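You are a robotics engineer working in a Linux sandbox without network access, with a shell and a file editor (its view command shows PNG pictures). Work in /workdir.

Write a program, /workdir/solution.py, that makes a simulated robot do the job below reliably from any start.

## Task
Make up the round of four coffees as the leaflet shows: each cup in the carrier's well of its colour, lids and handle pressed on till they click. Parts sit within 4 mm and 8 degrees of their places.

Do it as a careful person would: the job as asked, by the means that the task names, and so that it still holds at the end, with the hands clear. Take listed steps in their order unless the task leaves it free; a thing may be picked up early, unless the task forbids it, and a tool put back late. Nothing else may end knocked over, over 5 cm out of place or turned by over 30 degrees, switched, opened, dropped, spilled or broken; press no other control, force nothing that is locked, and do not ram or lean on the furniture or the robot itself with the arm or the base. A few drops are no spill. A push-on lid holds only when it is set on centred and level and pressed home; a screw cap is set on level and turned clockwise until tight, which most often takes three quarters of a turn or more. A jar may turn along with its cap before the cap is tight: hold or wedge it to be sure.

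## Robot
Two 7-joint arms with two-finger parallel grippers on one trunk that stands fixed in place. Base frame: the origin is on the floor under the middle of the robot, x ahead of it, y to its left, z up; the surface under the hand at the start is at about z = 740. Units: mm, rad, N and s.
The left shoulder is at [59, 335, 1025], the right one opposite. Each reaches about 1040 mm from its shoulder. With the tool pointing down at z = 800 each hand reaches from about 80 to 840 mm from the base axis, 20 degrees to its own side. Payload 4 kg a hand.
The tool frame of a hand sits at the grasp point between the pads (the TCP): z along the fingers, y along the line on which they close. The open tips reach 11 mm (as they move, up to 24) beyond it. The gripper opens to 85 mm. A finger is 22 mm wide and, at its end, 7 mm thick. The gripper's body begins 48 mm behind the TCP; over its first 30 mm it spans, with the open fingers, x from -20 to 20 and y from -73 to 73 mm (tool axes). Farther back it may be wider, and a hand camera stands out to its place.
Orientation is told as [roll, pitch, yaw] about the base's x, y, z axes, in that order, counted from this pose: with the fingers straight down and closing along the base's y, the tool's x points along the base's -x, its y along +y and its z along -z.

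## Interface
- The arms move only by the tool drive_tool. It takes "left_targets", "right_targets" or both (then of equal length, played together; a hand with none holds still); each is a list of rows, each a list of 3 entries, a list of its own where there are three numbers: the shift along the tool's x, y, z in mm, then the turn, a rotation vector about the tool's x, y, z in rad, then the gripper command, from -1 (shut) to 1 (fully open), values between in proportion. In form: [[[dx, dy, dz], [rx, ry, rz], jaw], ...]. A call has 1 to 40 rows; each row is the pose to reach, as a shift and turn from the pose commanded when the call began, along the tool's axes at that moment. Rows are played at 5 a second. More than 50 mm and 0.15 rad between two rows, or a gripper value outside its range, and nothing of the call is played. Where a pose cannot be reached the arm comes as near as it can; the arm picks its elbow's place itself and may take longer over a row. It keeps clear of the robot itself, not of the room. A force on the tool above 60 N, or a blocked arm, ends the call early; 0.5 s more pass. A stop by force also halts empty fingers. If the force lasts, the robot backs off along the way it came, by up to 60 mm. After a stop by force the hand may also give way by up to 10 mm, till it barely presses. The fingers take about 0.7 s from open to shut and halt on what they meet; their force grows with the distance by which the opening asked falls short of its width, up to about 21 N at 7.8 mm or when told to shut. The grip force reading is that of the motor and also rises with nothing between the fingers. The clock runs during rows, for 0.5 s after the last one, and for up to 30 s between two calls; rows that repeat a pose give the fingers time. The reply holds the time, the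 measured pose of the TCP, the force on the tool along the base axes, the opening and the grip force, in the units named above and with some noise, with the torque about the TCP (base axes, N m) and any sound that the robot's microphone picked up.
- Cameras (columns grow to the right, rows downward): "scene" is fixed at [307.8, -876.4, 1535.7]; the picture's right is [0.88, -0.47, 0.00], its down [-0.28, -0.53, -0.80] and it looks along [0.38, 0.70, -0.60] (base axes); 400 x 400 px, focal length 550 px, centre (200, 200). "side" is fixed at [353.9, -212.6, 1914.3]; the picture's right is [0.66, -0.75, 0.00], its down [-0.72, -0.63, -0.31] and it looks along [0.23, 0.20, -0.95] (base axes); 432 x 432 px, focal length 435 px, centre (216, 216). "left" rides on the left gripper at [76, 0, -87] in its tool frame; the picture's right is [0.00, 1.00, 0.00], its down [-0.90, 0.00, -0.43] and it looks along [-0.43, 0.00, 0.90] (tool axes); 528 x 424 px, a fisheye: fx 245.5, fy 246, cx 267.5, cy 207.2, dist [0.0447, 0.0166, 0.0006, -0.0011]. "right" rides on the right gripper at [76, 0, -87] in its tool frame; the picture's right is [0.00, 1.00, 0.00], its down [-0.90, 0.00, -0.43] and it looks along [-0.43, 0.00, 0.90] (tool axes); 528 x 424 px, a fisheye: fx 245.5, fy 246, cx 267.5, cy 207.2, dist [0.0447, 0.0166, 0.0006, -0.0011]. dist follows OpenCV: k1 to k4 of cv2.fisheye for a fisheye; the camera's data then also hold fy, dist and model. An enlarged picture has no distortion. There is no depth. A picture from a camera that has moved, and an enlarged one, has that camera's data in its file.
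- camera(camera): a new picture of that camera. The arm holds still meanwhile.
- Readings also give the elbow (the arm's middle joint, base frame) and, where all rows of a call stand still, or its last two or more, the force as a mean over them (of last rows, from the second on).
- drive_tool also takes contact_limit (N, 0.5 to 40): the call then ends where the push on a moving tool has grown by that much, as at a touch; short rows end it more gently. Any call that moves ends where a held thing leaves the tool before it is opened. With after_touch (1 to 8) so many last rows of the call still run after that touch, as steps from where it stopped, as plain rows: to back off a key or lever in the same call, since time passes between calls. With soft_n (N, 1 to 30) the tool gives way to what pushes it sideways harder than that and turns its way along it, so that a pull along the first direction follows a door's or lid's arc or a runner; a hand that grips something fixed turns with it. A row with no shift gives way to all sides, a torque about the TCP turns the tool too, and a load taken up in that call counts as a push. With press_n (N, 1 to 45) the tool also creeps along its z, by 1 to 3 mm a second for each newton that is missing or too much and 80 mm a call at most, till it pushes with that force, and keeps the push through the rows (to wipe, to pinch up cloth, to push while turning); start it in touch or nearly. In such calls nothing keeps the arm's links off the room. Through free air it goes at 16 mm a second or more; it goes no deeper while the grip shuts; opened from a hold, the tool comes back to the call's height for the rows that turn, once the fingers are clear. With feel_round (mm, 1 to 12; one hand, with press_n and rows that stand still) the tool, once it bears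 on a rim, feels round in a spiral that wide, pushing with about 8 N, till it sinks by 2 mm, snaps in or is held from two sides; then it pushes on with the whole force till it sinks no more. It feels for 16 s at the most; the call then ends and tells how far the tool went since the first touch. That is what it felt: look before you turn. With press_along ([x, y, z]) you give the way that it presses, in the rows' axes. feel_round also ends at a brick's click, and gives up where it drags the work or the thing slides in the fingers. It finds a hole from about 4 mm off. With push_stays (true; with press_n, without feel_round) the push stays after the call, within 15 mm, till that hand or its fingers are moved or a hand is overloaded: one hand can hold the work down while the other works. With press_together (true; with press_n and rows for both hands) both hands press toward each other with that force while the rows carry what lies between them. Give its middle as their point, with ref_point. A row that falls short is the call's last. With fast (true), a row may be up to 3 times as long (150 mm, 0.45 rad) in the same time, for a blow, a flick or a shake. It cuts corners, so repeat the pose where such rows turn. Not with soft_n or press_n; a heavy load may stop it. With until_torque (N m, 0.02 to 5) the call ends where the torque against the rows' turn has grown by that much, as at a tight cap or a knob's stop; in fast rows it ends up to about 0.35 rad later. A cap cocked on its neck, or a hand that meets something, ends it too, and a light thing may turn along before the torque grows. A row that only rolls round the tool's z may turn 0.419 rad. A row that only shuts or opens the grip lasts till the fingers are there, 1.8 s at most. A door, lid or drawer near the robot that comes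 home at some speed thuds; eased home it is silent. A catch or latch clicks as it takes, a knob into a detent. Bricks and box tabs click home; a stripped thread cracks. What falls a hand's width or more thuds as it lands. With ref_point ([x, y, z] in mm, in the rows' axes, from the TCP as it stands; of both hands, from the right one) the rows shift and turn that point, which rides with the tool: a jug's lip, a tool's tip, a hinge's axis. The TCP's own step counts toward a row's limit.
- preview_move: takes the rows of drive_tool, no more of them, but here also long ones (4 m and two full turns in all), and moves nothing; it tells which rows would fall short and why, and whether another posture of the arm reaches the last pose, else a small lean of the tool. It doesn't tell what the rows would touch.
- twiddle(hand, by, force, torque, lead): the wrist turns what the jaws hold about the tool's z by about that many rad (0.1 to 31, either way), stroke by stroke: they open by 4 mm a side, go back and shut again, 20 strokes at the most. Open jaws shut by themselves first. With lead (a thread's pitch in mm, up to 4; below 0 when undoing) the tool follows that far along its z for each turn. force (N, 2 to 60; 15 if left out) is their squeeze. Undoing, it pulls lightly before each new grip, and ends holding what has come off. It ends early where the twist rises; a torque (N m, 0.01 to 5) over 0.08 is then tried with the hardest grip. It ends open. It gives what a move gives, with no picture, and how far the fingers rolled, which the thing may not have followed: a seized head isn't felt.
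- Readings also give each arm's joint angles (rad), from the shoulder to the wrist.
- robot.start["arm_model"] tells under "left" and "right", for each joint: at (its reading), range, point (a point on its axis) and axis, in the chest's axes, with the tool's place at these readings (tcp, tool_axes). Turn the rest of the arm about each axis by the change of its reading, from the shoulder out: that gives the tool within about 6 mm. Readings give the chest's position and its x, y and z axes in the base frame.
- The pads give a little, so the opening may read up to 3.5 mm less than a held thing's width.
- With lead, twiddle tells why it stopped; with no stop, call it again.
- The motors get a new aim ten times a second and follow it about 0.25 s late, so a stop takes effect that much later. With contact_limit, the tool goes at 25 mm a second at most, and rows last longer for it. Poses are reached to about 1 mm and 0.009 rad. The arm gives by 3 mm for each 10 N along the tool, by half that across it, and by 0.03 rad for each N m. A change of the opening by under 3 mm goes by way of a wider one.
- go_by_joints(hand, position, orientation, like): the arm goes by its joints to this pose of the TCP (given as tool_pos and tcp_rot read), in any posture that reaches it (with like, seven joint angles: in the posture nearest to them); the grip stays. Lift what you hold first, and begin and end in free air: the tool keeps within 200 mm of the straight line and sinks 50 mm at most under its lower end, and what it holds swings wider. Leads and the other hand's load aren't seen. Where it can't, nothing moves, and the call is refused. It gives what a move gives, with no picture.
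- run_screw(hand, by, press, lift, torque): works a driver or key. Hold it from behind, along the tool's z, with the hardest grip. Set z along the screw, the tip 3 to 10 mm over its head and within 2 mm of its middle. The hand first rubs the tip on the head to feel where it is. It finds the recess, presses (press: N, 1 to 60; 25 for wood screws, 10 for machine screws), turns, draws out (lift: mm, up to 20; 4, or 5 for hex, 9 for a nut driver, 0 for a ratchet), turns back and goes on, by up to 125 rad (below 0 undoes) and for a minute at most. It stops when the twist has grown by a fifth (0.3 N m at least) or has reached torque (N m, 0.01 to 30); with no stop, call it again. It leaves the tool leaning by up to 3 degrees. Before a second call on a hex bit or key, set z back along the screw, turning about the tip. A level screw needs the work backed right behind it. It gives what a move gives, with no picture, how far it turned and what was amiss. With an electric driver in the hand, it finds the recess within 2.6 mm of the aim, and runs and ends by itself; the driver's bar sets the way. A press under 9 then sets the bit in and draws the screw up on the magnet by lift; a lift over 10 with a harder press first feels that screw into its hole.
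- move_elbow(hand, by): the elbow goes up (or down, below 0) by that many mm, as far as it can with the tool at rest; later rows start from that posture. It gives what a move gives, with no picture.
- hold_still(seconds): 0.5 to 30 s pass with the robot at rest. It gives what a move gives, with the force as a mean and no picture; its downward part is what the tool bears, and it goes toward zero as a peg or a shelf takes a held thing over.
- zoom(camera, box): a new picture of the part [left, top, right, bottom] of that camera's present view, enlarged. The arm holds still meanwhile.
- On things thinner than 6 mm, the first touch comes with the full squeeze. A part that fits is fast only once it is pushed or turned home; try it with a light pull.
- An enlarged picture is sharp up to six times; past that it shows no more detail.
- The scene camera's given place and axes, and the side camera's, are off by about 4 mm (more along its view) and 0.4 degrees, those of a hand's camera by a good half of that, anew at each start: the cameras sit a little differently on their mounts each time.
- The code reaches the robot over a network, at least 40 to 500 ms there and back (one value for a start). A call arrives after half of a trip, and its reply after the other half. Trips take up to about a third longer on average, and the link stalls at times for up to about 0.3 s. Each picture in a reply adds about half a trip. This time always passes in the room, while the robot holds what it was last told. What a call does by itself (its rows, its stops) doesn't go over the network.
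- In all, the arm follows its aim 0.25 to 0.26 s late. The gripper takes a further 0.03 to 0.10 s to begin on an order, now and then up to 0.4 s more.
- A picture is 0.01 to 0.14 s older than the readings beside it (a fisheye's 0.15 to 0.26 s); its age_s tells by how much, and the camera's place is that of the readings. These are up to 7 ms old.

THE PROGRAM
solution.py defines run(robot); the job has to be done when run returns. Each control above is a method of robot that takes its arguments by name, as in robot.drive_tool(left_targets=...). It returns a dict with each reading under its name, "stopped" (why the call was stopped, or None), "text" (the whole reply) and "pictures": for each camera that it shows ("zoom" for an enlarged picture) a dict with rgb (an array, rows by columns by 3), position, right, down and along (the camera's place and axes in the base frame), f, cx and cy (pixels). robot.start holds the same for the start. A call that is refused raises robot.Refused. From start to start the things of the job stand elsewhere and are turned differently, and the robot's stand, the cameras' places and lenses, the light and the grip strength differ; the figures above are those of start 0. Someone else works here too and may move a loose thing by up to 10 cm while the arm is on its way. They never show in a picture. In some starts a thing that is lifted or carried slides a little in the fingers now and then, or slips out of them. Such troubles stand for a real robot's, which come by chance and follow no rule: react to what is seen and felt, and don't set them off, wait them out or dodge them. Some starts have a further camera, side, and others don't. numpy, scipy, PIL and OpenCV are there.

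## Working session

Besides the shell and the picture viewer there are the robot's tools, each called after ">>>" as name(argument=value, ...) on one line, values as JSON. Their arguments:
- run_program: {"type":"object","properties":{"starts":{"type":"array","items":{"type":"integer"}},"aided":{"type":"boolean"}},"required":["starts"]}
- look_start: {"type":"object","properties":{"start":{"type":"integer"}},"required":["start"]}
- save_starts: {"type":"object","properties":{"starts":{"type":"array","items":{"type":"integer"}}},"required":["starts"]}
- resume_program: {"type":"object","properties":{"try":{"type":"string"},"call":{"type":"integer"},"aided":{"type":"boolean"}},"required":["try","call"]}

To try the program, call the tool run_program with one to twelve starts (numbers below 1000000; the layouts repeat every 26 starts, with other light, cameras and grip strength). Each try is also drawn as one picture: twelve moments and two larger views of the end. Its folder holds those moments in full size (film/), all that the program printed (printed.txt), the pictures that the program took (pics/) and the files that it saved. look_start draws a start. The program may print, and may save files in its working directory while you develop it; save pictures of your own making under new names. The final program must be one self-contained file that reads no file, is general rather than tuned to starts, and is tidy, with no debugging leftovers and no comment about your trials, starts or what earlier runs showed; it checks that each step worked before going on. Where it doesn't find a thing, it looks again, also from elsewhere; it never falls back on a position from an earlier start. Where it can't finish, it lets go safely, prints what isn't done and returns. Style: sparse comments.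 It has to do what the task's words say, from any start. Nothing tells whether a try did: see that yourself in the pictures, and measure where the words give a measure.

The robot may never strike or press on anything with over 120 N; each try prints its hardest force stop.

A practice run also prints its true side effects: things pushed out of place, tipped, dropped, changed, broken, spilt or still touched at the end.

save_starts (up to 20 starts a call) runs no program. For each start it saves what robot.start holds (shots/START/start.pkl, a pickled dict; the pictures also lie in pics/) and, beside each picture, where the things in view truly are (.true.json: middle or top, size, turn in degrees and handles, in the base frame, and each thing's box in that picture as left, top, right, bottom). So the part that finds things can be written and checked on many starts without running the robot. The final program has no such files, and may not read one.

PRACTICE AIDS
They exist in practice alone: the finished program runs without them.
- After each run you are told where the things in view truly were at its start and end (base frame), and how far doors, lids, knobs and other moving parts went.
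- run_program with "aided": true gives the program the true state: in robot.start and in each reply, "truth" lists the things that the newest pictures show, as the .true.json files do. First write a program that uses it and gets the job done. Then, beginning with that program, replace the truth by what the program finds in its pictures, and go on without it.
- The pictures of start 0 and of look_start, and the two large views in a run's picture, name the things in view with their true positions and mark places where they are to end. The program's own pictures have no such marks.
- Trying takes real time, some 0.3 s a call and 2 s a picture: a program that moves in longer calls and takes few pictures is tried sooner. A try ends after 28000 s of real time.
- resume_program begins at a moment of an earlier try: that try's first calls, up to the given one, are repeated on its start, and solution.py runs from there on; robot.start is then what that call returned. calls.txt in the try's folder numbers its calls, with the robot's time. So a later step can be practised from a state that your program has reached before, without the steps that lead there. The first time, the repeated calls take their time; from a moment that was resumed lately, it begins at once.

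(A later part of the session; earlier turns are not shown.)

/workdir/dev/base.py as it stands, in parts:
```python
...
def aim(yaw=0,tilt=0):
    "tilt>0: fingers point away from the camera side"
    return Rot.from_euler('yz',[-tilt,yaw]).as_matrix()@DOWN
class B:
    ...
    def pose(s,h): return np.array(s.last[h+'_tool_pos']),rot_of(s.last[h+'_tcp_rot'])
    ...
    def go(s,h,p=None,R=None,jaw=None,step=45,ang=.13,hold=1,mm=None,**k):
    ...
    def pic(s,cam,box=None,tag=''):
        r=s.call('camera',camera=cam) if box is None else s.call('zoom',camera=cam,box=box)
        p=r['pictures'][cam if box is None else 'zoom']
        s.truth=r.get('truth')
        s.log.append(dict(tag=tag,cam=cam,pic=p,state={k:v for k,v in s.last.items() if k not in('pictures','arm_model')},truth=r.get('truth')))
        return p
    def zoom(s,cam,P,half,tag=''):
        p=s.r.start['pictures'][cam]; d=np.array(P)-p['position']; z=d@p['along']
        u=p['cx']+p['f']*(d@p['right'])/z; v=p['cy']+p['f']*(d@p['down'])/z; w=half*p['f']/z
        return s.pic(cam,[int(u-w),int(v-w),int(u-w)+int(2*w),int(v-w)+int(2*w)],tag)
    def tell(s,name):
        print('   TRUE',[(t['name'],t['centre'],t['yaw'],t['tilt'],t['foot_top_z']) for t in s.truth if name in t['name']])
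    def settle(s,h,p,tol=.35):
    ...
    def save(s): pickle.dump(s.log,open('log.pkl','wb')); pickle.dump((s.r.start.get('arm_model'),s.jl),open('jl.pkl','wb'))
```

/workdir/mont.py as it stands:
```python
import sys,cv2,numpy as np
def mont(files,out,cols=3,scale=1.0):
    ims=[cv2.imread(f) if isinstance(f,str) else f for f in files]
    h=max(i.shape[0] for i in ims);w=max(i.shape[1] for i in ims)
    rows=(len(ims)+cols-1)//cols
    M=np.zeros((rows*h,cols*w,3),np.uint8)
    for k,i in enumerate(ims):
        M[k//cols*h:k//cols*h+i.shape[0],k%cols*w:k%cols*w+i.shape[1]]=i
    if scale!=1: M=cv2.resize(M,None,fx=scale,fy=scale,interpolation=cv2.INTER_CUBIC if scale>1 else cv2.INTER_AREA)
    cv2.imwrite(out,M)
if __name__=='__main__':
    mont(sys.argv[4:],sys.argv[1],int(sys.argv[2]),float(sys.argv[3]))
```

View /workdir/tmp/b.png

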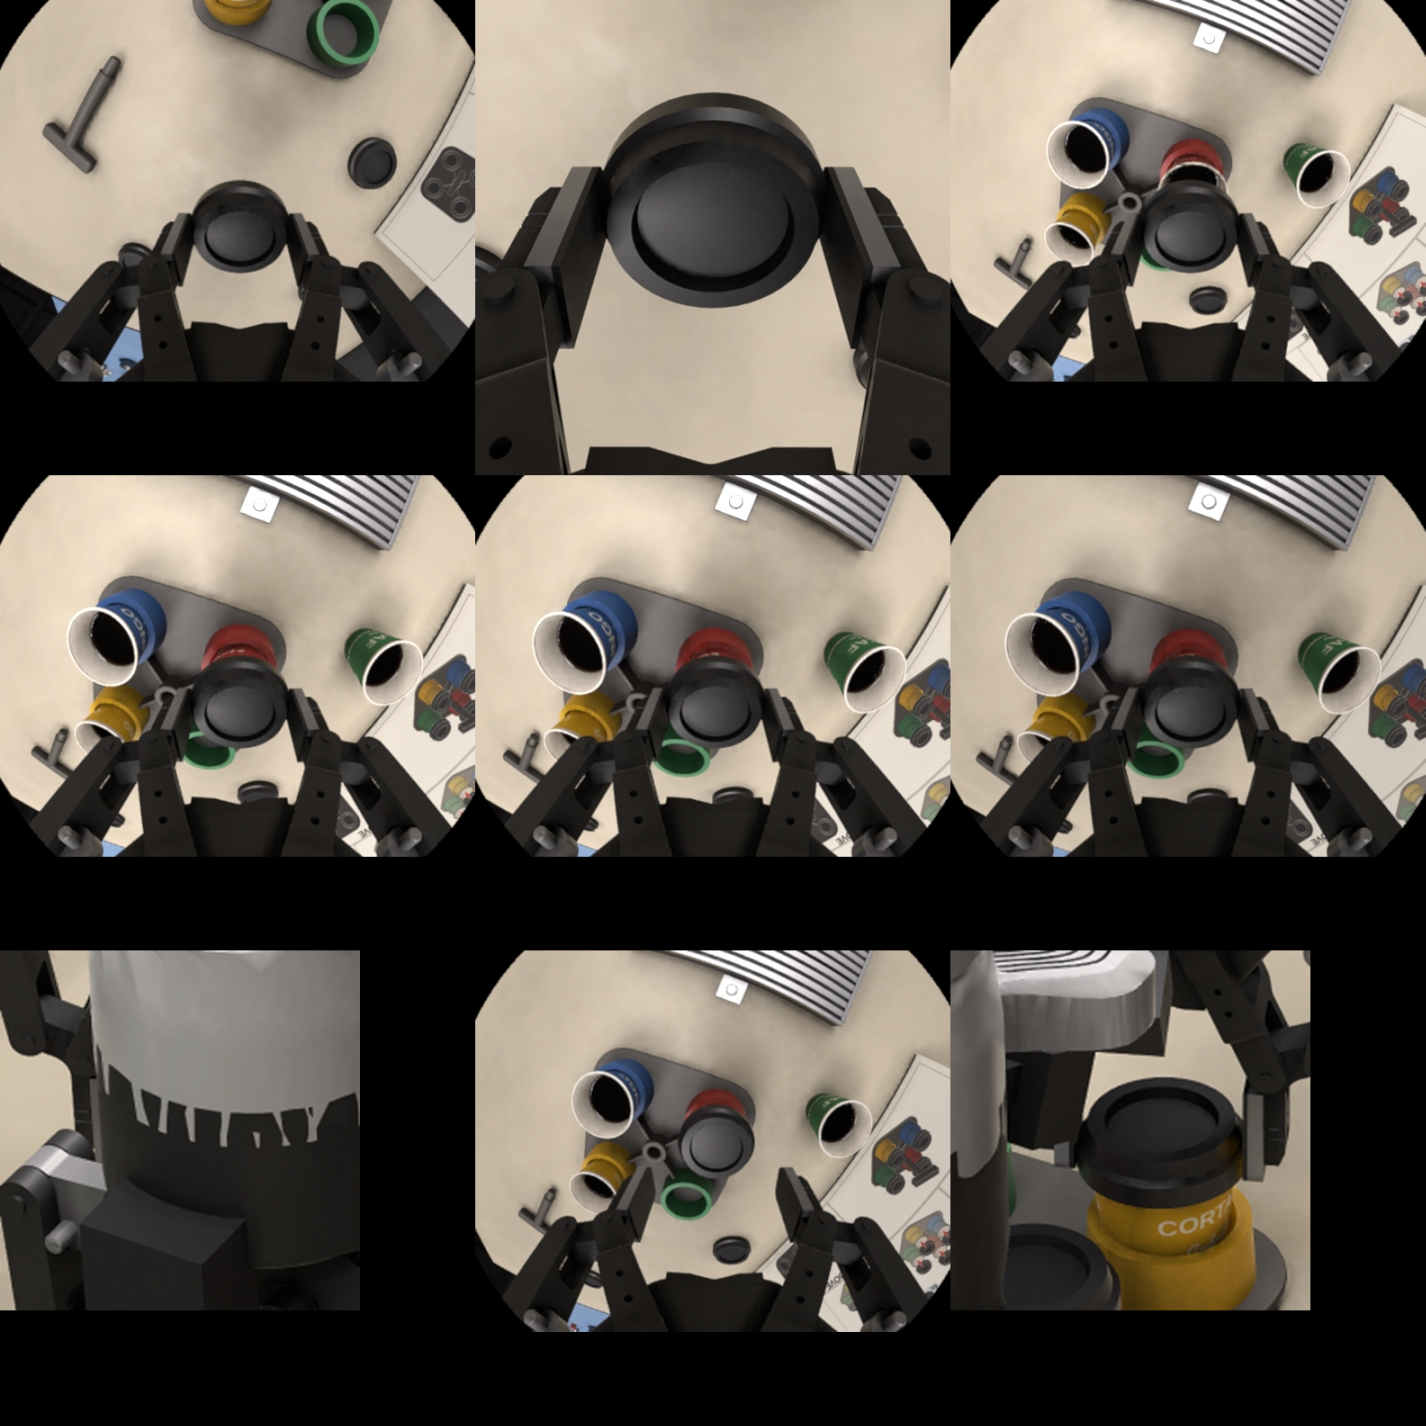

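```bash
cd /workdir; cat dev/base.py > solution.py; cat >> solution.py <<'E'
def run(robot):
    b=B(robot); b.quiet=True
    rng=np.random.default_rng(0)
    for h,sg in (('left',1),('right',-1)):
        o='right' if h=='left' else 'left'
        b.go(o,[350,-sg*560,1050],aim(-sg*2.0,0),step=45)
        b.go(h,[500,sg*200,1000],aim(sg*2.0,0))
        for i in range(45):
            yaw=sg*rng.uniform(0.6,4.2)
            p=[rng.uniform(420,690),sg*rng.uniform(-50,420),rng.uniform(900,1000)]
            R=aim(yaw,-rng.uniform(0,.6)*(i%2)*(1.8<abs(yaw)<4.2))
            p0,R0=b.cmd[h]
            if np.linalg.norm(Rot.from_matrix(R0.T@R).as_rotvec())>2.0: continue
            b.go(h,p,R)
        b.go(h,[500,sg*200,1000],aim(sg*2.0,0))
        for i in range(4): b.go(h,hold=20)
    b.save()
E
```

```text
(no output)
```

>>> run_program(starts=[2])

```text
start 2: the program ran to its end; ended at 273 s after 88 calls; force stops 0; side effects: none; picture: runs/006_start2/film.png
truly, at the start (base frame, mm): cup carrier middle [598.0, 7.0, 755.0], turned -90.0 degrees; red espresso cup middle [479.0, 148.0, 767.0], turned -17.0 degrees; green espresso cup middle [744.0, 101.0, 767.0], turned 105.0 degrees; blue espresso cup middle [437.0, 16.0, 767.0], turned -154.0 degrees; yellow espresso cup middle [506.0, 399.0, 767.0], turned 178.0 degrees; espresso lid middle [788.0, -326.0, 748.0], turned 104.0 degrees; espresso lid middle [530.0, -361.0, 748.0], turned -1.0 degrees; espresso lid middle [741.0, -131.0, 748.0], turned 175.0 degrees; espresso lid middle [613.0, -188.0, 748.0], turned 141.0 degrees; carrier handle middle [445.0, -182.0, 748.0], turned -22.0 degrees
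truly, at the end (base frame, mm): cup carrier middle [598.0, 7.0, 755.0], turned -90.0 degrees; red espresso cup middle [479.0, 148.0, 767.0], turned -17.0 degrees; green espresso cup middle [744.0, 101.0, 767.0], turned 105.0 degrees; blue espresso cup middle [437.0, 16.0, 767.0], turned -154.0 degrees; yellow espresso cup middle [506.0, 399.0, 767.0], turned 178.0 degrees; espresso lid middle [788.0, -326.0, 748.0], turned 104.0 degrees; espresso lid middle [530.0, -361.0, 748.0], turned -1.0 degrees; espresso lid middle [741.0, -131.0, 748.0], turned 175.0 degrees; espresso lid middle [613.0, -188.0, 748.0], turned 141.0 degrees; carrier handle middle [445.0, -182.0, 748.0], turned -22.0 degrees
left go [681.3 -43.1 986.4] err [-7.9 41.7 -8.5] [ 0.019 -0.047 -0.068] F [0.5, -0.2, 0.6] open 85.4 0.0  55.5 {'left hand out of reach, approached as far as the arm can': 'row 10 (row 10: joint 4 at its end (1 is at the shoulder); short by 44.0 mm and 0.087 rad)'}
```

```bash
cd /workdir; cat > tmp/k.py <<'E'
import pickle,numpy as np
from scipy.spatial.transform import Rotation as Rot
am,jl=pickle.load(open('runs/006_start2/jl.pkl','rb'))
np.set_printoptions(precision=2,suppress=True,linewidth=150)
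def fk(m,q):
    R=np.eye(3);t=np.array([0,0,1024.8]);P=[];A=[]
    for i in range(7):
        p=np.array(m['point'][i]);a=np.array(m['axis'][i]);a=a/np.linalg.norm(a)
        P.append(R@p+t);A.append(R@a)
        Q=Rot.from_rotvec(a*(q[i]-m['at'][i])).as_matrix()
        t=t+R@(p-Q@p);R=R@Q
    return R@np.array(m['tcp'])+t,R@np.array(m['tool_axes']).T,np.array(P),np.array(A)
for h in am:
    m=am[h]; p,R,P,A=fk(m,np.zeros(7)); print(h,p,R,P,A,sep='\n')
for h,p0,R0,p,R,n,q,pm,Rm in jl:
    a,Ra,P,A=fk(am[h],q)
    S,E,W=P[1],P[3],P[5]; u=(W-S)/np.linalg.norm(W-S); up=np.array([0,0,1.])-u*u[2]; up/=np.linalg.norm(up); side=np.cross(up,u)
    sw=np.degrees(np.arctan2((E-S)@side,(E-S)@up))
    if h=='left' or len(jl)<0: print(h,pm.round(),np.array(q),'swivel %.0f'%sw,'d %.0f'%np.linalg.norm(W-S),(a-pm).round(1))
    else: print('R %.0f'%sw,end=' ')
E
python3 tmp/k.py
```

```text
left
[  60.18  328.68 2069.36]
[[-1. -0.  0.]
 [ 0. -1. -0.]
 [ 0. -0.  1.]]
[[  60.    330.    896.4 ]
 [  59.99  335.42 1024.8 ]
 [  59.98  341.79 1235.19]
 [  60.11  335.42 1445.53]
 [  60.07  329.02 1653.86]
 [  60.14  328.84 1759.86]
 [  60.19  328.69 1927.26]]
[[ 0.  0. -1.]
 [ 0.  1.  0.]
 [ 0.  0.  1.]
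 [ 0.  1.  0.]
 [ 0.  0.  1.]
 [ 0.  1. -0.]
 [ 0. -0.  1.]]
right
[  59.96 -328.57 2069.42]
[[-1. -0.  0.]
 [ 0. -1.  0.]
 [ 0.  0.  1.]]
[[  60.   -330.    896.4 ]
 [  60.02 -335.39 1024.8 ]
 [  59.99 -341.76 1235.19]
 [  60.01 -335.35 1445.55]
 [  60.01 -329.01 1653.94]
 [  59.99 -328.78 1759.92]
 [  59.98 -328.62 1927.42]]
[[ 0.  0.  1.]
 [ 0.  1.  0.]
 [-0. -0. -1.]
 [ 0.  1. -0.]
 [-0. -0. -1.]
 [ 0.  1. -0.]
 [-0. -0. -1.]]
R -3 left [500. 200. 999.] [ 0.15  0.41 -0.19  1.5   0.08  1.24  0.78] swivel 6 d 541 [ 0.2 -0.6 -0.1]
left [493. -30. 902.] [ 0.69  0.72 -0.    1.28  0.    1.15 -0.45] swivel 1 d 593 [-0.4  0.2 -0.2]
left [584. 294. 954.] [ 0.77  0.48  0.61  1.8   0.34  0.65 -1.25] swivel -16 d 467 [-0.1  1.3  0.1]
left [421. 353. 903.] [ 0.12  0.31  0.24  2.   -0.1   0.84 -0.22] swivel -4 d 407 [-0.5  0.2  0.1]
left [690. 410. 969.] [-0.41  0.82 -0.23  0.95 -0.23  1.33  1.47] swivel 11 d 655 [ 0.4  0.7 -0.6]
left [524.  13. 973.] [ 0.75  0.66  0.31  1.17 -0.19  1.34 -0.4 ] swivel -11 d 617 [0.3 0.6 0.3]
left [552. 368. 993.] [-0.04  0.47  0.06  1.41 -0.03  1.26  1.53] swivel -1 d 565 [-0.  -0.1 -0.1]
left [507. 230. 934.] [ 0.39  0.46  0.25  1.64 -0.13  1.05  0.39] swivel -6 d 508 [ 0.3 -0.2  0.4]
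left [481. 243. 909.] [ 1.19  0.46  0.9   2.1   0.16  0.49 -1.2 ] swivel -22 d 382 [ 0.3 -0.6 -0.3]
left [485. 363. 907.] [ 0.06  0.43  0.2   1.79 -0.11  0.93 -0.1 ] swivel -5 d 467 [-0.5 -0.3 -0. ]
left [474.  -8. 957.] [ 0.57  0.62 -0.2   1.3   0.13  1.24  0.3 ] swivel 8 d 588 [-0.4 -0.4  0.2]
left [474. 393. 936.] [-0.1   0.34  0.09  1.83 -0.07  0.92  0.35] swivel -2 d 458 [-0.2 -0.4 -0.1]
left [669. 157. 995.] [ 0.29  0.86  0.03  0.7  -0.02  1.58  0.01] swivel 0 d 692 [-0.1 -0.5  0.1]
left [587. 418. 994.] [-0.6   0.57 -0.47  1.36 -0.02  1.17  1.23] swivel 16 d 575 [ 0.2 -0.4  0.3]
left [554. 198. 980.] [ 0.19  0.53 -0.11  1.36  0.06  1.25 -0.49] swivel 4 d 575 [-0.3  0.9  0.1]
left [612. 389. 912.] [-0.19  0.47 -0.11  1.82  0.11  0.42 -0.09] swivel 4 d 458 [0.5 0.  0.4]
left [673.  -1. 978.] [ 0.51  1.19  0.16  0.04 -0.12  1.88 -1.22] swivel 20 d 735 [ 0.2  0.2 -0.6]
left [482. 464. 977.] [ 0.39  0.16  0.53  2.1   0.5   0.52 -1.11] swivel -6 d 379 [-0.   0.  -0.2]
left [500. 382. 981.] [-0.21  0.35 -0.13  1.65  0.06  1.1   0.94] swivel 3 d 505 [-0.3  0.8 -0.3]
left [564. 440. 897.] [-0.68  0.54 -0.32  1.82 -0.43  0.59  1.43] swivel 10 d 457 [ 0.2 -0.  -0.3]
left [445. 348. 888.] [ 0.23  0.37  0.35  2.   -0.17  0.75  0.62] swivel -7 d 408 [-0.3  0.4 -0.1]
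left [664.  24. 975.] [ 0.53  0.95  0.22  0.59 -0.16  1.55  0.34] swivel -9 d 704 [-0.   0.4 -0.9]
left [559. 456. 948.] [-0.2   0.53  0.09  1.47 -0.05  1.1   1.66] swivel -2 d 551 [-0.1 -0.6 -0.1]
left [662. 101. 905.] [0.38 0.89 0.02 0.92 0.02 1.29 1.36] swivel 0 d 660 [-0.6 -0.7 -1. ]
left [589. 380. 949.] [ 0.1   0.57  0.32  1.41 -0.18  1.13  0.73] swivel -10 d 565 [-0.   0.4  0.3]
left [651. 289. 990.] [ 0.01  0.62  0.07  1.2  -0.25  1.2   1.25] swivel -2 d 610 [ 0.2  0.3 -0.5]
left [602. 398. 908.] [ 0.05  0.65  0.29  1.42 -0.2   1.06  0.9 ] swivel -10 d 564 [ 0.6 -0.3  0.2]
left [452. 395. 927.] [ 1.11  0.31  1.24  2.33 -0.01  0.24 -0.62] swivel -20 d 310 [-0.  -0.  -0.1]
left [670.  53. 977.] [ 0.59  0.93  0.51  0.65 -0.37  1.54 -0.21] swivel -23 d 698 [ 0.6  0.4 -0.4]
left [543. 232. 986.] [ 0.41  0.46  0.3   1.48 -0.12  1.19  1.15] swivel -8 d 550 [ 0.4 -0.2 -0. ]
left [511. 411. 978.] [ 0.03  0.39  0.3   1.62 -0.13  1.11  1.8 ] swivel -7 d 515 [-0.2 -0.5 -0.2]
left [692. 140. 913.] [ 0.41  0.94  0.3   0.82 -0.22  1.37  1.18] swivel -13 d 676 [-0.6  0.2 -0.8]
left [620. 448. 988.] [ 0.36  0.44  0.76  1.74 -0.5   0.61  0.31] swivel -19 d 483 [0.2 0.  0. ]
left [484.  71. 952.] [ 1.09  0.6   0.85  1.52 -0.45  1.19 -0.66] swivel -28 d 540 [ 0.  -0.5  0.2]
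left [437. 373. 984.] [ 0.13  0.05  0.5   2.11 -0.46  0.76  1.22] swivel -2 d 375 [-0.2  0.5  0. ]
left [486. 323. 906.] [ 0.26  0.41  0.32  1.84 -0.15  0.87  1.59] swivel -8 d 454 [ 0.3 -0.7  0.5]
left [676.  26. 941.] [ 0.77  0.71  0.54  1.37 -0.5   0.69  0.33] swivel -20 d 575 [-0.1  0.1 -1. ]
left [519.  33. 957.] [ 0.72  0.61  0.21  1.31 -0.09  1.21  1.46] swivel -7 d 588 [-0.4 -0.3 -0.4]
left [662. 216. 985.] [ 0.1   0.62  0.22  1.31 -0.62  1.11  1.51] swivel -7 d 588 [-0.1 -0.4  0.2]
left [453.  43. 888.] [ 1.19  0.68  0.87  1.67 -0.56  1.03 -0.84] swivel -30 d 504 [0.1 0.1 0.2]
left [508. 255. 988.] [ 0.5   0.38  0.46  1.61 -0.17  1.14  1.2 ] swivel -11 d 516 [0.7 0.2 0.2]
left [508. 254. 987.] [ 0.51  0.38  0.46  1.61 -0.17  1.14  1.2 ] swivel -11 d 516 [ 0.1 -0.3  0.1]
left [508. 254. 987.] [ 0.51  0.38  0.46  1.61 -0.17  1.14  1.2 ] swivel -11 d 516 [ 0.1 -0.3  0.1]
left [508. 254. 987.] [ 0.51  0.38  0.46  1.61 -0.17  1.14  1.2 ] swivel -11 d 516 [ 0.1 -0.3  0.1]
left [508. 254. 987.] [ 0.51  0.38  0.46  1.61 -0.17  1.14  1.2 ] swivel -11 d 516 [ 0.1 -0.3  0.1]
left [ 380.  622. 1036.] [-0.25  0.32  0.7   1.58 -0.24  1.29  2.19] swivel -14 d 526 [-0.  0. -0.]
R -12 R -9 R -5 R -6 R -24 R -7 R -16 R -22 R 0 R -18 R 3 R 4 R -22 R -6 R -12 R -6 R 24 R 13 R -6 R -6 R 9 R 6 R 6 R -8 R 0 R 5 R 9 R 8 R 18 R 5 R -7 R -5 R -15 R -6 R 0 R 10 R -3 R -3 R -3 R -3 R -3 
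```

```bash
cd /workdir; cat dev/base.py > solution.py; cat >> solution.py <<'E'
def run(robot):
    b=B(robot); b.quiet=True
    b.go('left',[350,500,1050],aim(1.5,0))
    h='right'
    yaw=np.radians(-22); d=np.array([-np.sin(yaw),np.cos(yaw),0]); mid=np.array([445,-182,748.]); tip=mid+60.5*d
    T=np.radians(30)
    R=aim(yaw-np.pi/2,-T)
    g=tip-75*d   # grip point on the stem
    def tcp(beyond):  # lowest finger corner 1.5 above the table, under the grip point
        corner=np.array([-11,0,beyond]); c=g*[1,1,0]+[0,0,741.5]-3*d
        return c-R@corner
    p=tcp(23.5)
    b.go(h,p+[0,0,100],R,mm=36); b.pic(h,tag='hover')
    b.go(h,p+[0,0,10]); b.quiet=False
    b.go(h,p-[0,0,6],step=2,contact_limit=3)
    b.go(h,p)
    b.pic(h,tag='pre')
    b.go(h,jaw=-1,hold=4); b.pic(h,tag='grip'); b.tell('handle')
    pm,Rm=b.pose(h); tip_t=Rm.T@(tip-pm); ax_t=Rm.T@d; print(tip_t,ax_t)
    b.zoom('side',g,90,'s')
    b.go(h,p+[0,0,200],step=25); b.pic(h,tag='lift'); b.tell('handle')
    R2=aim(np.radians(-35),np.pi/2-T); sock=np.array([598,7,765.])
    q=sock+[0,0,110]-R2@tip_t
    b.go(h,[500,-100,980],aim(np.radians(-70),0.3))
    r=b.go(h,q,R2); print(r['right_joint angles'],r['right_elbow']); b.pic(h,tag='up'); b.tell('handle')
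    b.zoom('scene',q,250,'s')
    for off in ([2.5,0,0],[0,1.3,0],[0,0,0]):
        b.settle(h,sock+off+[0,0,8]-R2@tip_t); b.pic(h,tag='over'); b.tell('handle')
        b.go(h,b.cmd[h][0]-[0,0,32],step=2,contact_limit=3); pm,Rm=b.pose(h); print('tip',pm+Rm@tip_t)
        for i in range(2): b.go(h,b.cmd[h][0]-[0,0,1.5]); pm,Rm=b.pose(h); print('tip',pm+Rm@tip_t)
        b.pic(h,tag='touch'); b.tell('carrier')
        if off!=[0,0,0]: b.go(h,b.cmd[h][0]+[0,0,25],step=10)
    b.go(h,b.pose(h)[0]+[0,0,.5])
    b.go(h,mm=40,hold=3); b.pic(h,tag='rel'); b.tell('carrier')
    b.go(h,b.cmd[h][0]-R2[:,2]*60); b.go(h,b.cmd[h][0]+[0,0,100])
    R3=aim(np.radians(-35-90),0)
    b.go(h,[598,7,950],R3); b.pic(h,tag='top'); b.tell('carrier')
    b.settle(h,[598,7,880]); b.go(h,jaw=-1,hold=4); b.pic(h,tag='top'); b.tell('carrier')
    b.go(h,R=aim(np.radians(-90),0),ang=.08); b.pic(h,tag='top'); b.tell('carrier')
    for i in range(22):
        r=b.go(h,b.cmd[h][0]+[0,0,-2],hold=2)
        if r['right_ft_force'][2]>35 or 'heard' in r: break
    b.pic(h,tag='top'); b.tell('carrier')
    b.go(h,b.pose(h)[0]+[0,0,.5]); b.go(h,mm=40,hold=3); b.go(h,b.cmd[h][0]+[0,0,70]); b.pic(h,tag='top'); b.tell('carrier')
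    b.save()
E
```

```text
(no output)
```

>>> run_program(starts=[2], aided=true)

```text
start 2: the program ran to its end; ended at 101 s after 72 calls; force stops 0; side effects: none; picture: runs/007_start2/film.png
truly, at the start (base frame, mm): cup carrier middle [598.0, 7.0, 755.0], turned -90.0 degrees; red espresso cup middle [479.0, 148.0, 767.0], turned -17.0 degrees; green espresso cup middle [744.0, 101.0, 767.0], turned 105.0 degrees; blue espresso cup middle [437.0, 16.0, 767.0], turned -154.0 degrees; yellow espresso cup middle [506.0, 399.0, 767.0], turned 178.0 degrees; espresso lid middle [788.0, -326.0, 748.0], turned 104.0 degrees; espresso lid middle [530.0, -361.0, 748.0], turned -1.0 degrees; espresso lid middle [741.0, -131.0, 748.0], turned 175.0 degrees; espresso lid middle [613.0, -188.0, 748.0], turned 141.0 degrees; carrier handle middle [445.0, -182.0, 748.0], turned -22.0 degrees
truly, at the end (base frame, mm): cup carrier middle [595.0, 7.0, 755.0], turned -90.0 degrees; red espresso cup middle [479.0, 148.0, 767.0], turned -17.0 degrees; green espresso cup middle [744.0, 101.0, 767.0], turned 105.0 degrees; blue espresso cup middle [437.0, 16.0, 767.0], turned -154.0 degrees; yellow espresso cup middle [506.0, 399.0, 767.0], turned 178.0 degrees; espresso lid middle [788.0, -326.0, 748.0], turned 104.0 degrees; espresso lid middle [530.0, -361.0, 748.0], turned -1.0 degrees; espresso lid middle [741.0, -131.0, 748.0], turned 175.0 degrees; espresso lid middle [613.0, -188.0, 748.0], turned 141.0 degrees; carrier handle middle [595.0, 7.0, 811.0], turned 90.0 degrees; leaflet middle [910.0, -3.0, 873.0], turned -93.0 degrees
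 0.013 0.   ] F [0.0, -0.8, -0.5] open 16.0 44.2  65.1 {}
tip [596.36335077   6.98657166 761.20685132]
   TRUE [('cup carrier', [596.0, 6.0, 755.0], -90.0, 0, [740.0, 771.0]), ('carrier handle', [596.0, 7.0, 822.0], 55.0, 0, [762.0, 883.0])]
right go [580.3  17.3 841.8] err [-0.5  0.1  0.1] [ 0.003  0.01  -0.003] F [1.2, -0.5, 0.6] open 16.0 43.6  67.1 {}
right go [580.3  17.3 841.8] err [-0.5  0.1 -0.2] [ 0.002  0.009 -0.001] F [0.1, 0.3, 0.0] open 40.2 0.1  69.1 {}
   TRUE [('cup carrier', [596.0, 6.0, 755.0], -90.0, 0, [740.0, 771.0]), ('carrier handle', [596.0, 6.0, 812.0], 55.0, 0, [751.0, 872.0])]
right go [537.7  47.1 871.8] err [-1.   0.7  1. ] [ 0.003  0.01  -0.001] F [0.4, -0.4, -0.1] open 40.2 0.0  71.1 {}
right go [537.7  47.1 971.8] err [0.1 0.5 1. ] [ 0.003  0.01  -0.001] F [0.8, 0.5, -1.0] open 40.2 0.0  72.8 {}
right go [598.   7. 950.] err [-0.5  0.   1. ] [ 0.004  0.012 -0.005] F [-0.1, 0.2, 0.9] open 40.2 0.0  76.8 {}
   TRUE [('cup carrier', [596.0, 6.0, 755.0], -90.0, 0, [740.0, 771.0]), ('carrier handle', [596.0, 6.0, 812.0], 55.0, 0, [751.0, 872.0])]
settle 4 [-0.5 -0.5 -0.4]
right go [598.1   6.5 880. ] err [-0.5  0.2 -0.1] [ 0.003  0.01  -0.005] F [-0.9, -0.6, 0.1] open 16.2 44.0  87.3 {}
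   TRUE [('cup carrier', [596.0, 6.0, 755.0], -90.0, 0, [740.0, 771.0]), ('carrier handle', [596.0, 6.0, 812.0], 55.0, 1, [752.0, 873.0])]
right go [598.1   6.5 880. ] err [-0.8  0.2 -0.1] [ 0.001  0.012 -0.003] F [0.0, 1.1, 0.6] open 16.2 43.9  90.5 {}
   TRUE [('cup carrier', [596.0, 6.0, 755.0], -90.0, 0, [740.0, 771.0]), ('carrier handle', [597.0, 6.0, 812.0], 90.0, 1, [751.0, 873.0])]
right go [598.1   6.5 878. ] err [-0.9  0.4  1.6] [ 0.     0.011 -0.003] F [-0.1, 0.0, 1.1] open 16.2 43.4  92.4 {}
right go [598.1   6.5 876. ] err [-1.3  0.9  2.8] [-0.002  0.007 -0.002] F [-2.0, 1.4, 4.9] open 16.2 43.7  93.9 {'heard': 'snap'}
   TRUE [('cup carrier', [596.0, 6.0, 756.0], -90.0, 0, [740.0, 772.0]), ('carrier handle', [596.0, 6.0, 811.0], 90.0, 0, [750.0, 872.0])]
right go [596.8   7.4 879.3] err [-1.   0.4 -0.2] [-0.002  0.011 -0.003] F [-0.2, -0.3, -0.5] open 16.2 43.4  96.4 {}
right go [596.8   7.4 879.3] err [-1.1  0.2  0.9] [ 0.     0.01  -0.001] F [0.8, 0.2, 0.2] open 39.9 0.1  98.3 {}
right go [596.8   7.4 949.3] err [ 0.  -0.1 -0.8] [ 0.     0.01  -0.004] F [-0.1, 0.4, -0.3] open 39.9 0.0  100.5 {}
   TRUE [('cup carrier', [595.0, 7.0, 755.0], -90.0, 0, [740.0, 771.0]), ('carrier handle', [595.0, 7.0, 811.0], 90.0, 0, [750.0, 871.0])]
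```

```bash
cd /workdir; cat runs/007_start2/printed.txt | grep -v '^left_\|^right_\|^chest' | sed "s/espresso //g; s/'size': \[[^]]*\], //g; s/'name': //g; s/'centre': //g" | cut -c1-190 | head -48; python3 - <<'E'
import pickle,cv2,sys
sys.path.insert(0,'/workdir')
from mont import mont
L=pickle.load(open('/workdir/runs/007_start2/log.pkl','rb'))
print([l['tag'] for l in L])
mont([L[i]['pic']['rgb'][...,::-1] for i in (0,2,3,4,5,6,7,12,14)],'/workdir/tmp/b.png',3,0.9)
E
```

```text
right go [ 437.6 -200.3  761.4] err [-0.4 -0.9  3.9] [ 0.    -0.     0.002] F [0.0, 0.1, 0.6] open 36.3 0.1 stopped in row 8 (right hand): the force on the tool changed 12.2 {}
right go [ 437.6 -200.3  767.4] err [-1.   0.2  0. ] [0. 0. 0.] F [-0.1, 0.1, 0.9] open 36.3 0.1  13.4 {}
right go [ 437.6 -200.3  767.4] err [-0.7  0.5 -0.1] [ 0.001  0.002 -0.001] F [-0.4, 0.1, -0.3] open 16.0 44.0  16.3 {}
   TRUE [('carrier handle', [445.0, -182.0, 748.0], -22.0, 90, [740.0, 756.0])]
[59.64250151  0.93719709 56.75565332] [8.65824699e-01 7.69456865e-04 5.00346879e-01]
right go [ 437.6 -200.3  967.4] err [-0.3  1.3  0.5] [0. 0. 0.] F [-0.2, -0.1, 0.1] open 16.0 43.4  20.0 {}
   TRUE [('carrier handle', [445.0, -181.0, 949.0], -22.0, 90, [940.0, 957.0])]
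right go [ 500. -100.  980.] err [0.4 0.6 0.2] [ 0.001  0.002 -0.004] F [-0.6, -1.0, -0.3] open 16.0 44.2  23.3 {}
right go [581.6  17.3 955. ] err [0.9 0.1 0.1] [-0.003 -0.     0.001] F [1.0, 0.4, -0.8] open 16.0 43.5  25.9 {}
[0.927, 0.904, -0.195, 1.281, 1.22, 1.426, 0.963] [262.6, -71.7, 1287.7]
   TRUE [('carrier handle', [598.0, 6.0, 936.0], 55.0, 0, [875.0, 996.0])]
settle 2 [-0.3  0.1 -0.3]
   TRUE [('carrier handle', [600.0, 6.0, 833.0], 55.0, 0, [773.0, 894.0])]
right go [583.4  16.8 821. ] err [ 0.1  0.5 24.7] [-0.001  0.002  0.003] F [-1.2, 0.4, -0.4] open 16.0 43.7 stopped in row 6 (right hand): the force on the tool changed 34.3 {}
tip [599.75862651   6.98955334 765.64587917]
right go [583.5  17.3 844.2] err [ 0.2 -0.2  1.7] [ 0.001 -0.002 -0.001] F [-1.4, 2.3, 2.7] open 16.0 43.8  35.5 {}
tip [600.07849642   6.81973815 765.86643467]
right go [583.5  17.3 842.7] err [ 0.1 -0.4 -0.3] [ 0.001  0.002 -0.002] F [-1.3, 1.6, 0.1] open 16.0 43.7  36.8 {}
tip [599.70643463   6.64840531 762.30756541]
   TRUE [('cup carrier', [599.0, 6.0, 755.0], -90.0, 0, [740.0, 771.0]), ('carrier handle', [599.0, 6.0, 823.0], 55.0, 0, [763.0, 884.0])]
right go [583.5  17.3 867.7] err [ 0.3 -0.8 -0.5] [-0.001 -0.001 -0.003] F [0.0, 0.7, -0.7] open 16.0 43.9  39.0 {}
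settle 4 [-0.3  0.2 -0.1]
   TRUE [('carrier handle', [597.0, 8.0, 833.0], 55.0, 0, [773.0, 894.0])]
right go [581.3  19.5 821. ] err [ 0.4 -0.3 25.9] [-0.001 -0.001 -0.003] F [0.0, 1.1, 1.2] open 16.0 44.0 stopped in row 6 (right hand): the force on the tool changed 48.2 {}
tip [597.97186854   8.76441469 766.86478674]
right go [581.7  19.2 845.4] err [-0.2 -0.1  1.5] [-0.002 -0.003 -0.001] F [0.4, -0.5, 3.9] open 16.0 43.6  49.5 {}
tip [598.02406636   8.46536371 766.94269733]
right go [581.7  19.2 843.9] err [-0.2  0.   2.9] [-0.001 -0.004 -0.   ] F [-2.0, -0.2, 4.4] open 16.0 43.7  50.7 {}
tip [598.07726832   8.64271498 766.8434592 ]
   TRUE [('cup carrier', [599.0, 6.0, 755.0], -90.0, 0, [740.0, 771.0]), ('carrier handle', [597.0, 8.0, 827.0], 55.0, 0, [767.0, 888.0])]
right go [581.7  19.2 868.9] err [-0.2 -0.5 -0.4] [-0.001 -0.001  0.   ] F [0.4, -1.1, 0.0] open 16.0 44.0  52.9 {}
settle 4 [-0.6  0.6 -0.2]
   TRUE [('carrier handle', [597.0, 7.0, 833.0], 55.0, 0, [773.0, 894.0])]
right go [581.5  17.7 821. ] err [ 0.4 -0.7 23.2] [-0.001 -0.01   0.001] F [0.8, -0.6, 0.4] open 16.0 43.4 stopped in row 7 (right hand): the force on the tool changed 62.3 {}
tip [598.97463281   6.45807616 764.34616312]
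right go [581.9  17.  842.7] err [-0.5  0.3  2.1] [ 0.002  0.005 -0.001] F [2.3, -0.6, 3.2] open 16.0 44.1  63.6 {}
tip [598.07328448   6.88071803 764.84532124]
right go [581.9  17.  841.2] err [-1.6  0.3  0.1] [0.003 0.013 0.   ] F [0.0, -0.8, -0.5] open 16.0 44.2  65.1 {}
tip [596.36335077   6.98657166 761.20685132]
   TRUE [('cup carrier', [596.0, 6.0, 755.0], -90.0, 0, [740.0, 771.0]), ('carrier handle', [596.0, 7.0, 822.0], 55.0, 0, [762.0, 883.0])]
right go [580.3  17.3 841.8] err [-0.5  0.1  0.1] [ 0.003  0.01  -0.003] F [1.2, -0.5, 0.6] open 16.0 43.6  67.1 {}
right go [580.3  17.3 841.8] err [-0.5  0.1 -0.2] [ 0.002  0.009 -0.001] F [0.1, 0.3, 0.0] open 40.2 0.1  69.1 {}
   TRUE [('cup carrier', [596.0, 6.0, 755.0], -90.0, 0, [740.0, 771.0]), ('carrier handle', [596.0, 6.0, 812.0], 55.0, 0, [751.0, 872.0])]
right go [537.7  47.1 871.8] err [-1.   0.7  1. ] [ 0.003  0.01  -0.001] F [0.4, -0.4, -0.1] open 40.2 0.0  71.1 {}
right go [537.7  47.1 971.8] err [0.1 0.5 1. ] [ 0.003  0.01  -0.001] F [0.8, 0.5, -1.0] open 40.2 0.0  72.8 {}
right go [598.   7. 950.] err [-0.5  0.   1. ] [ 0.004  0.012 -0.005] F [-0.1, 0.2, 0.9] open 40.2 0.0  76.8 {}
   TRUE [('cup carrier', [596.0, 6.0, 755.0], -90.0, 0, [740.0, 771.0]), ('carrier handle', [596.0, 6.0, 812.0], 55.0, 0, [751.0, 872.0])]
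settle 4 [-0.5 -0.5 -0.4]
['hover', 'pre', 'grip', 's', 'lift', 'up', 's', 'over', 'touch', 'over', 'touch', 'over', 'touch', 'rel', 'top', 'top', 'top', 'top', 'top']
```

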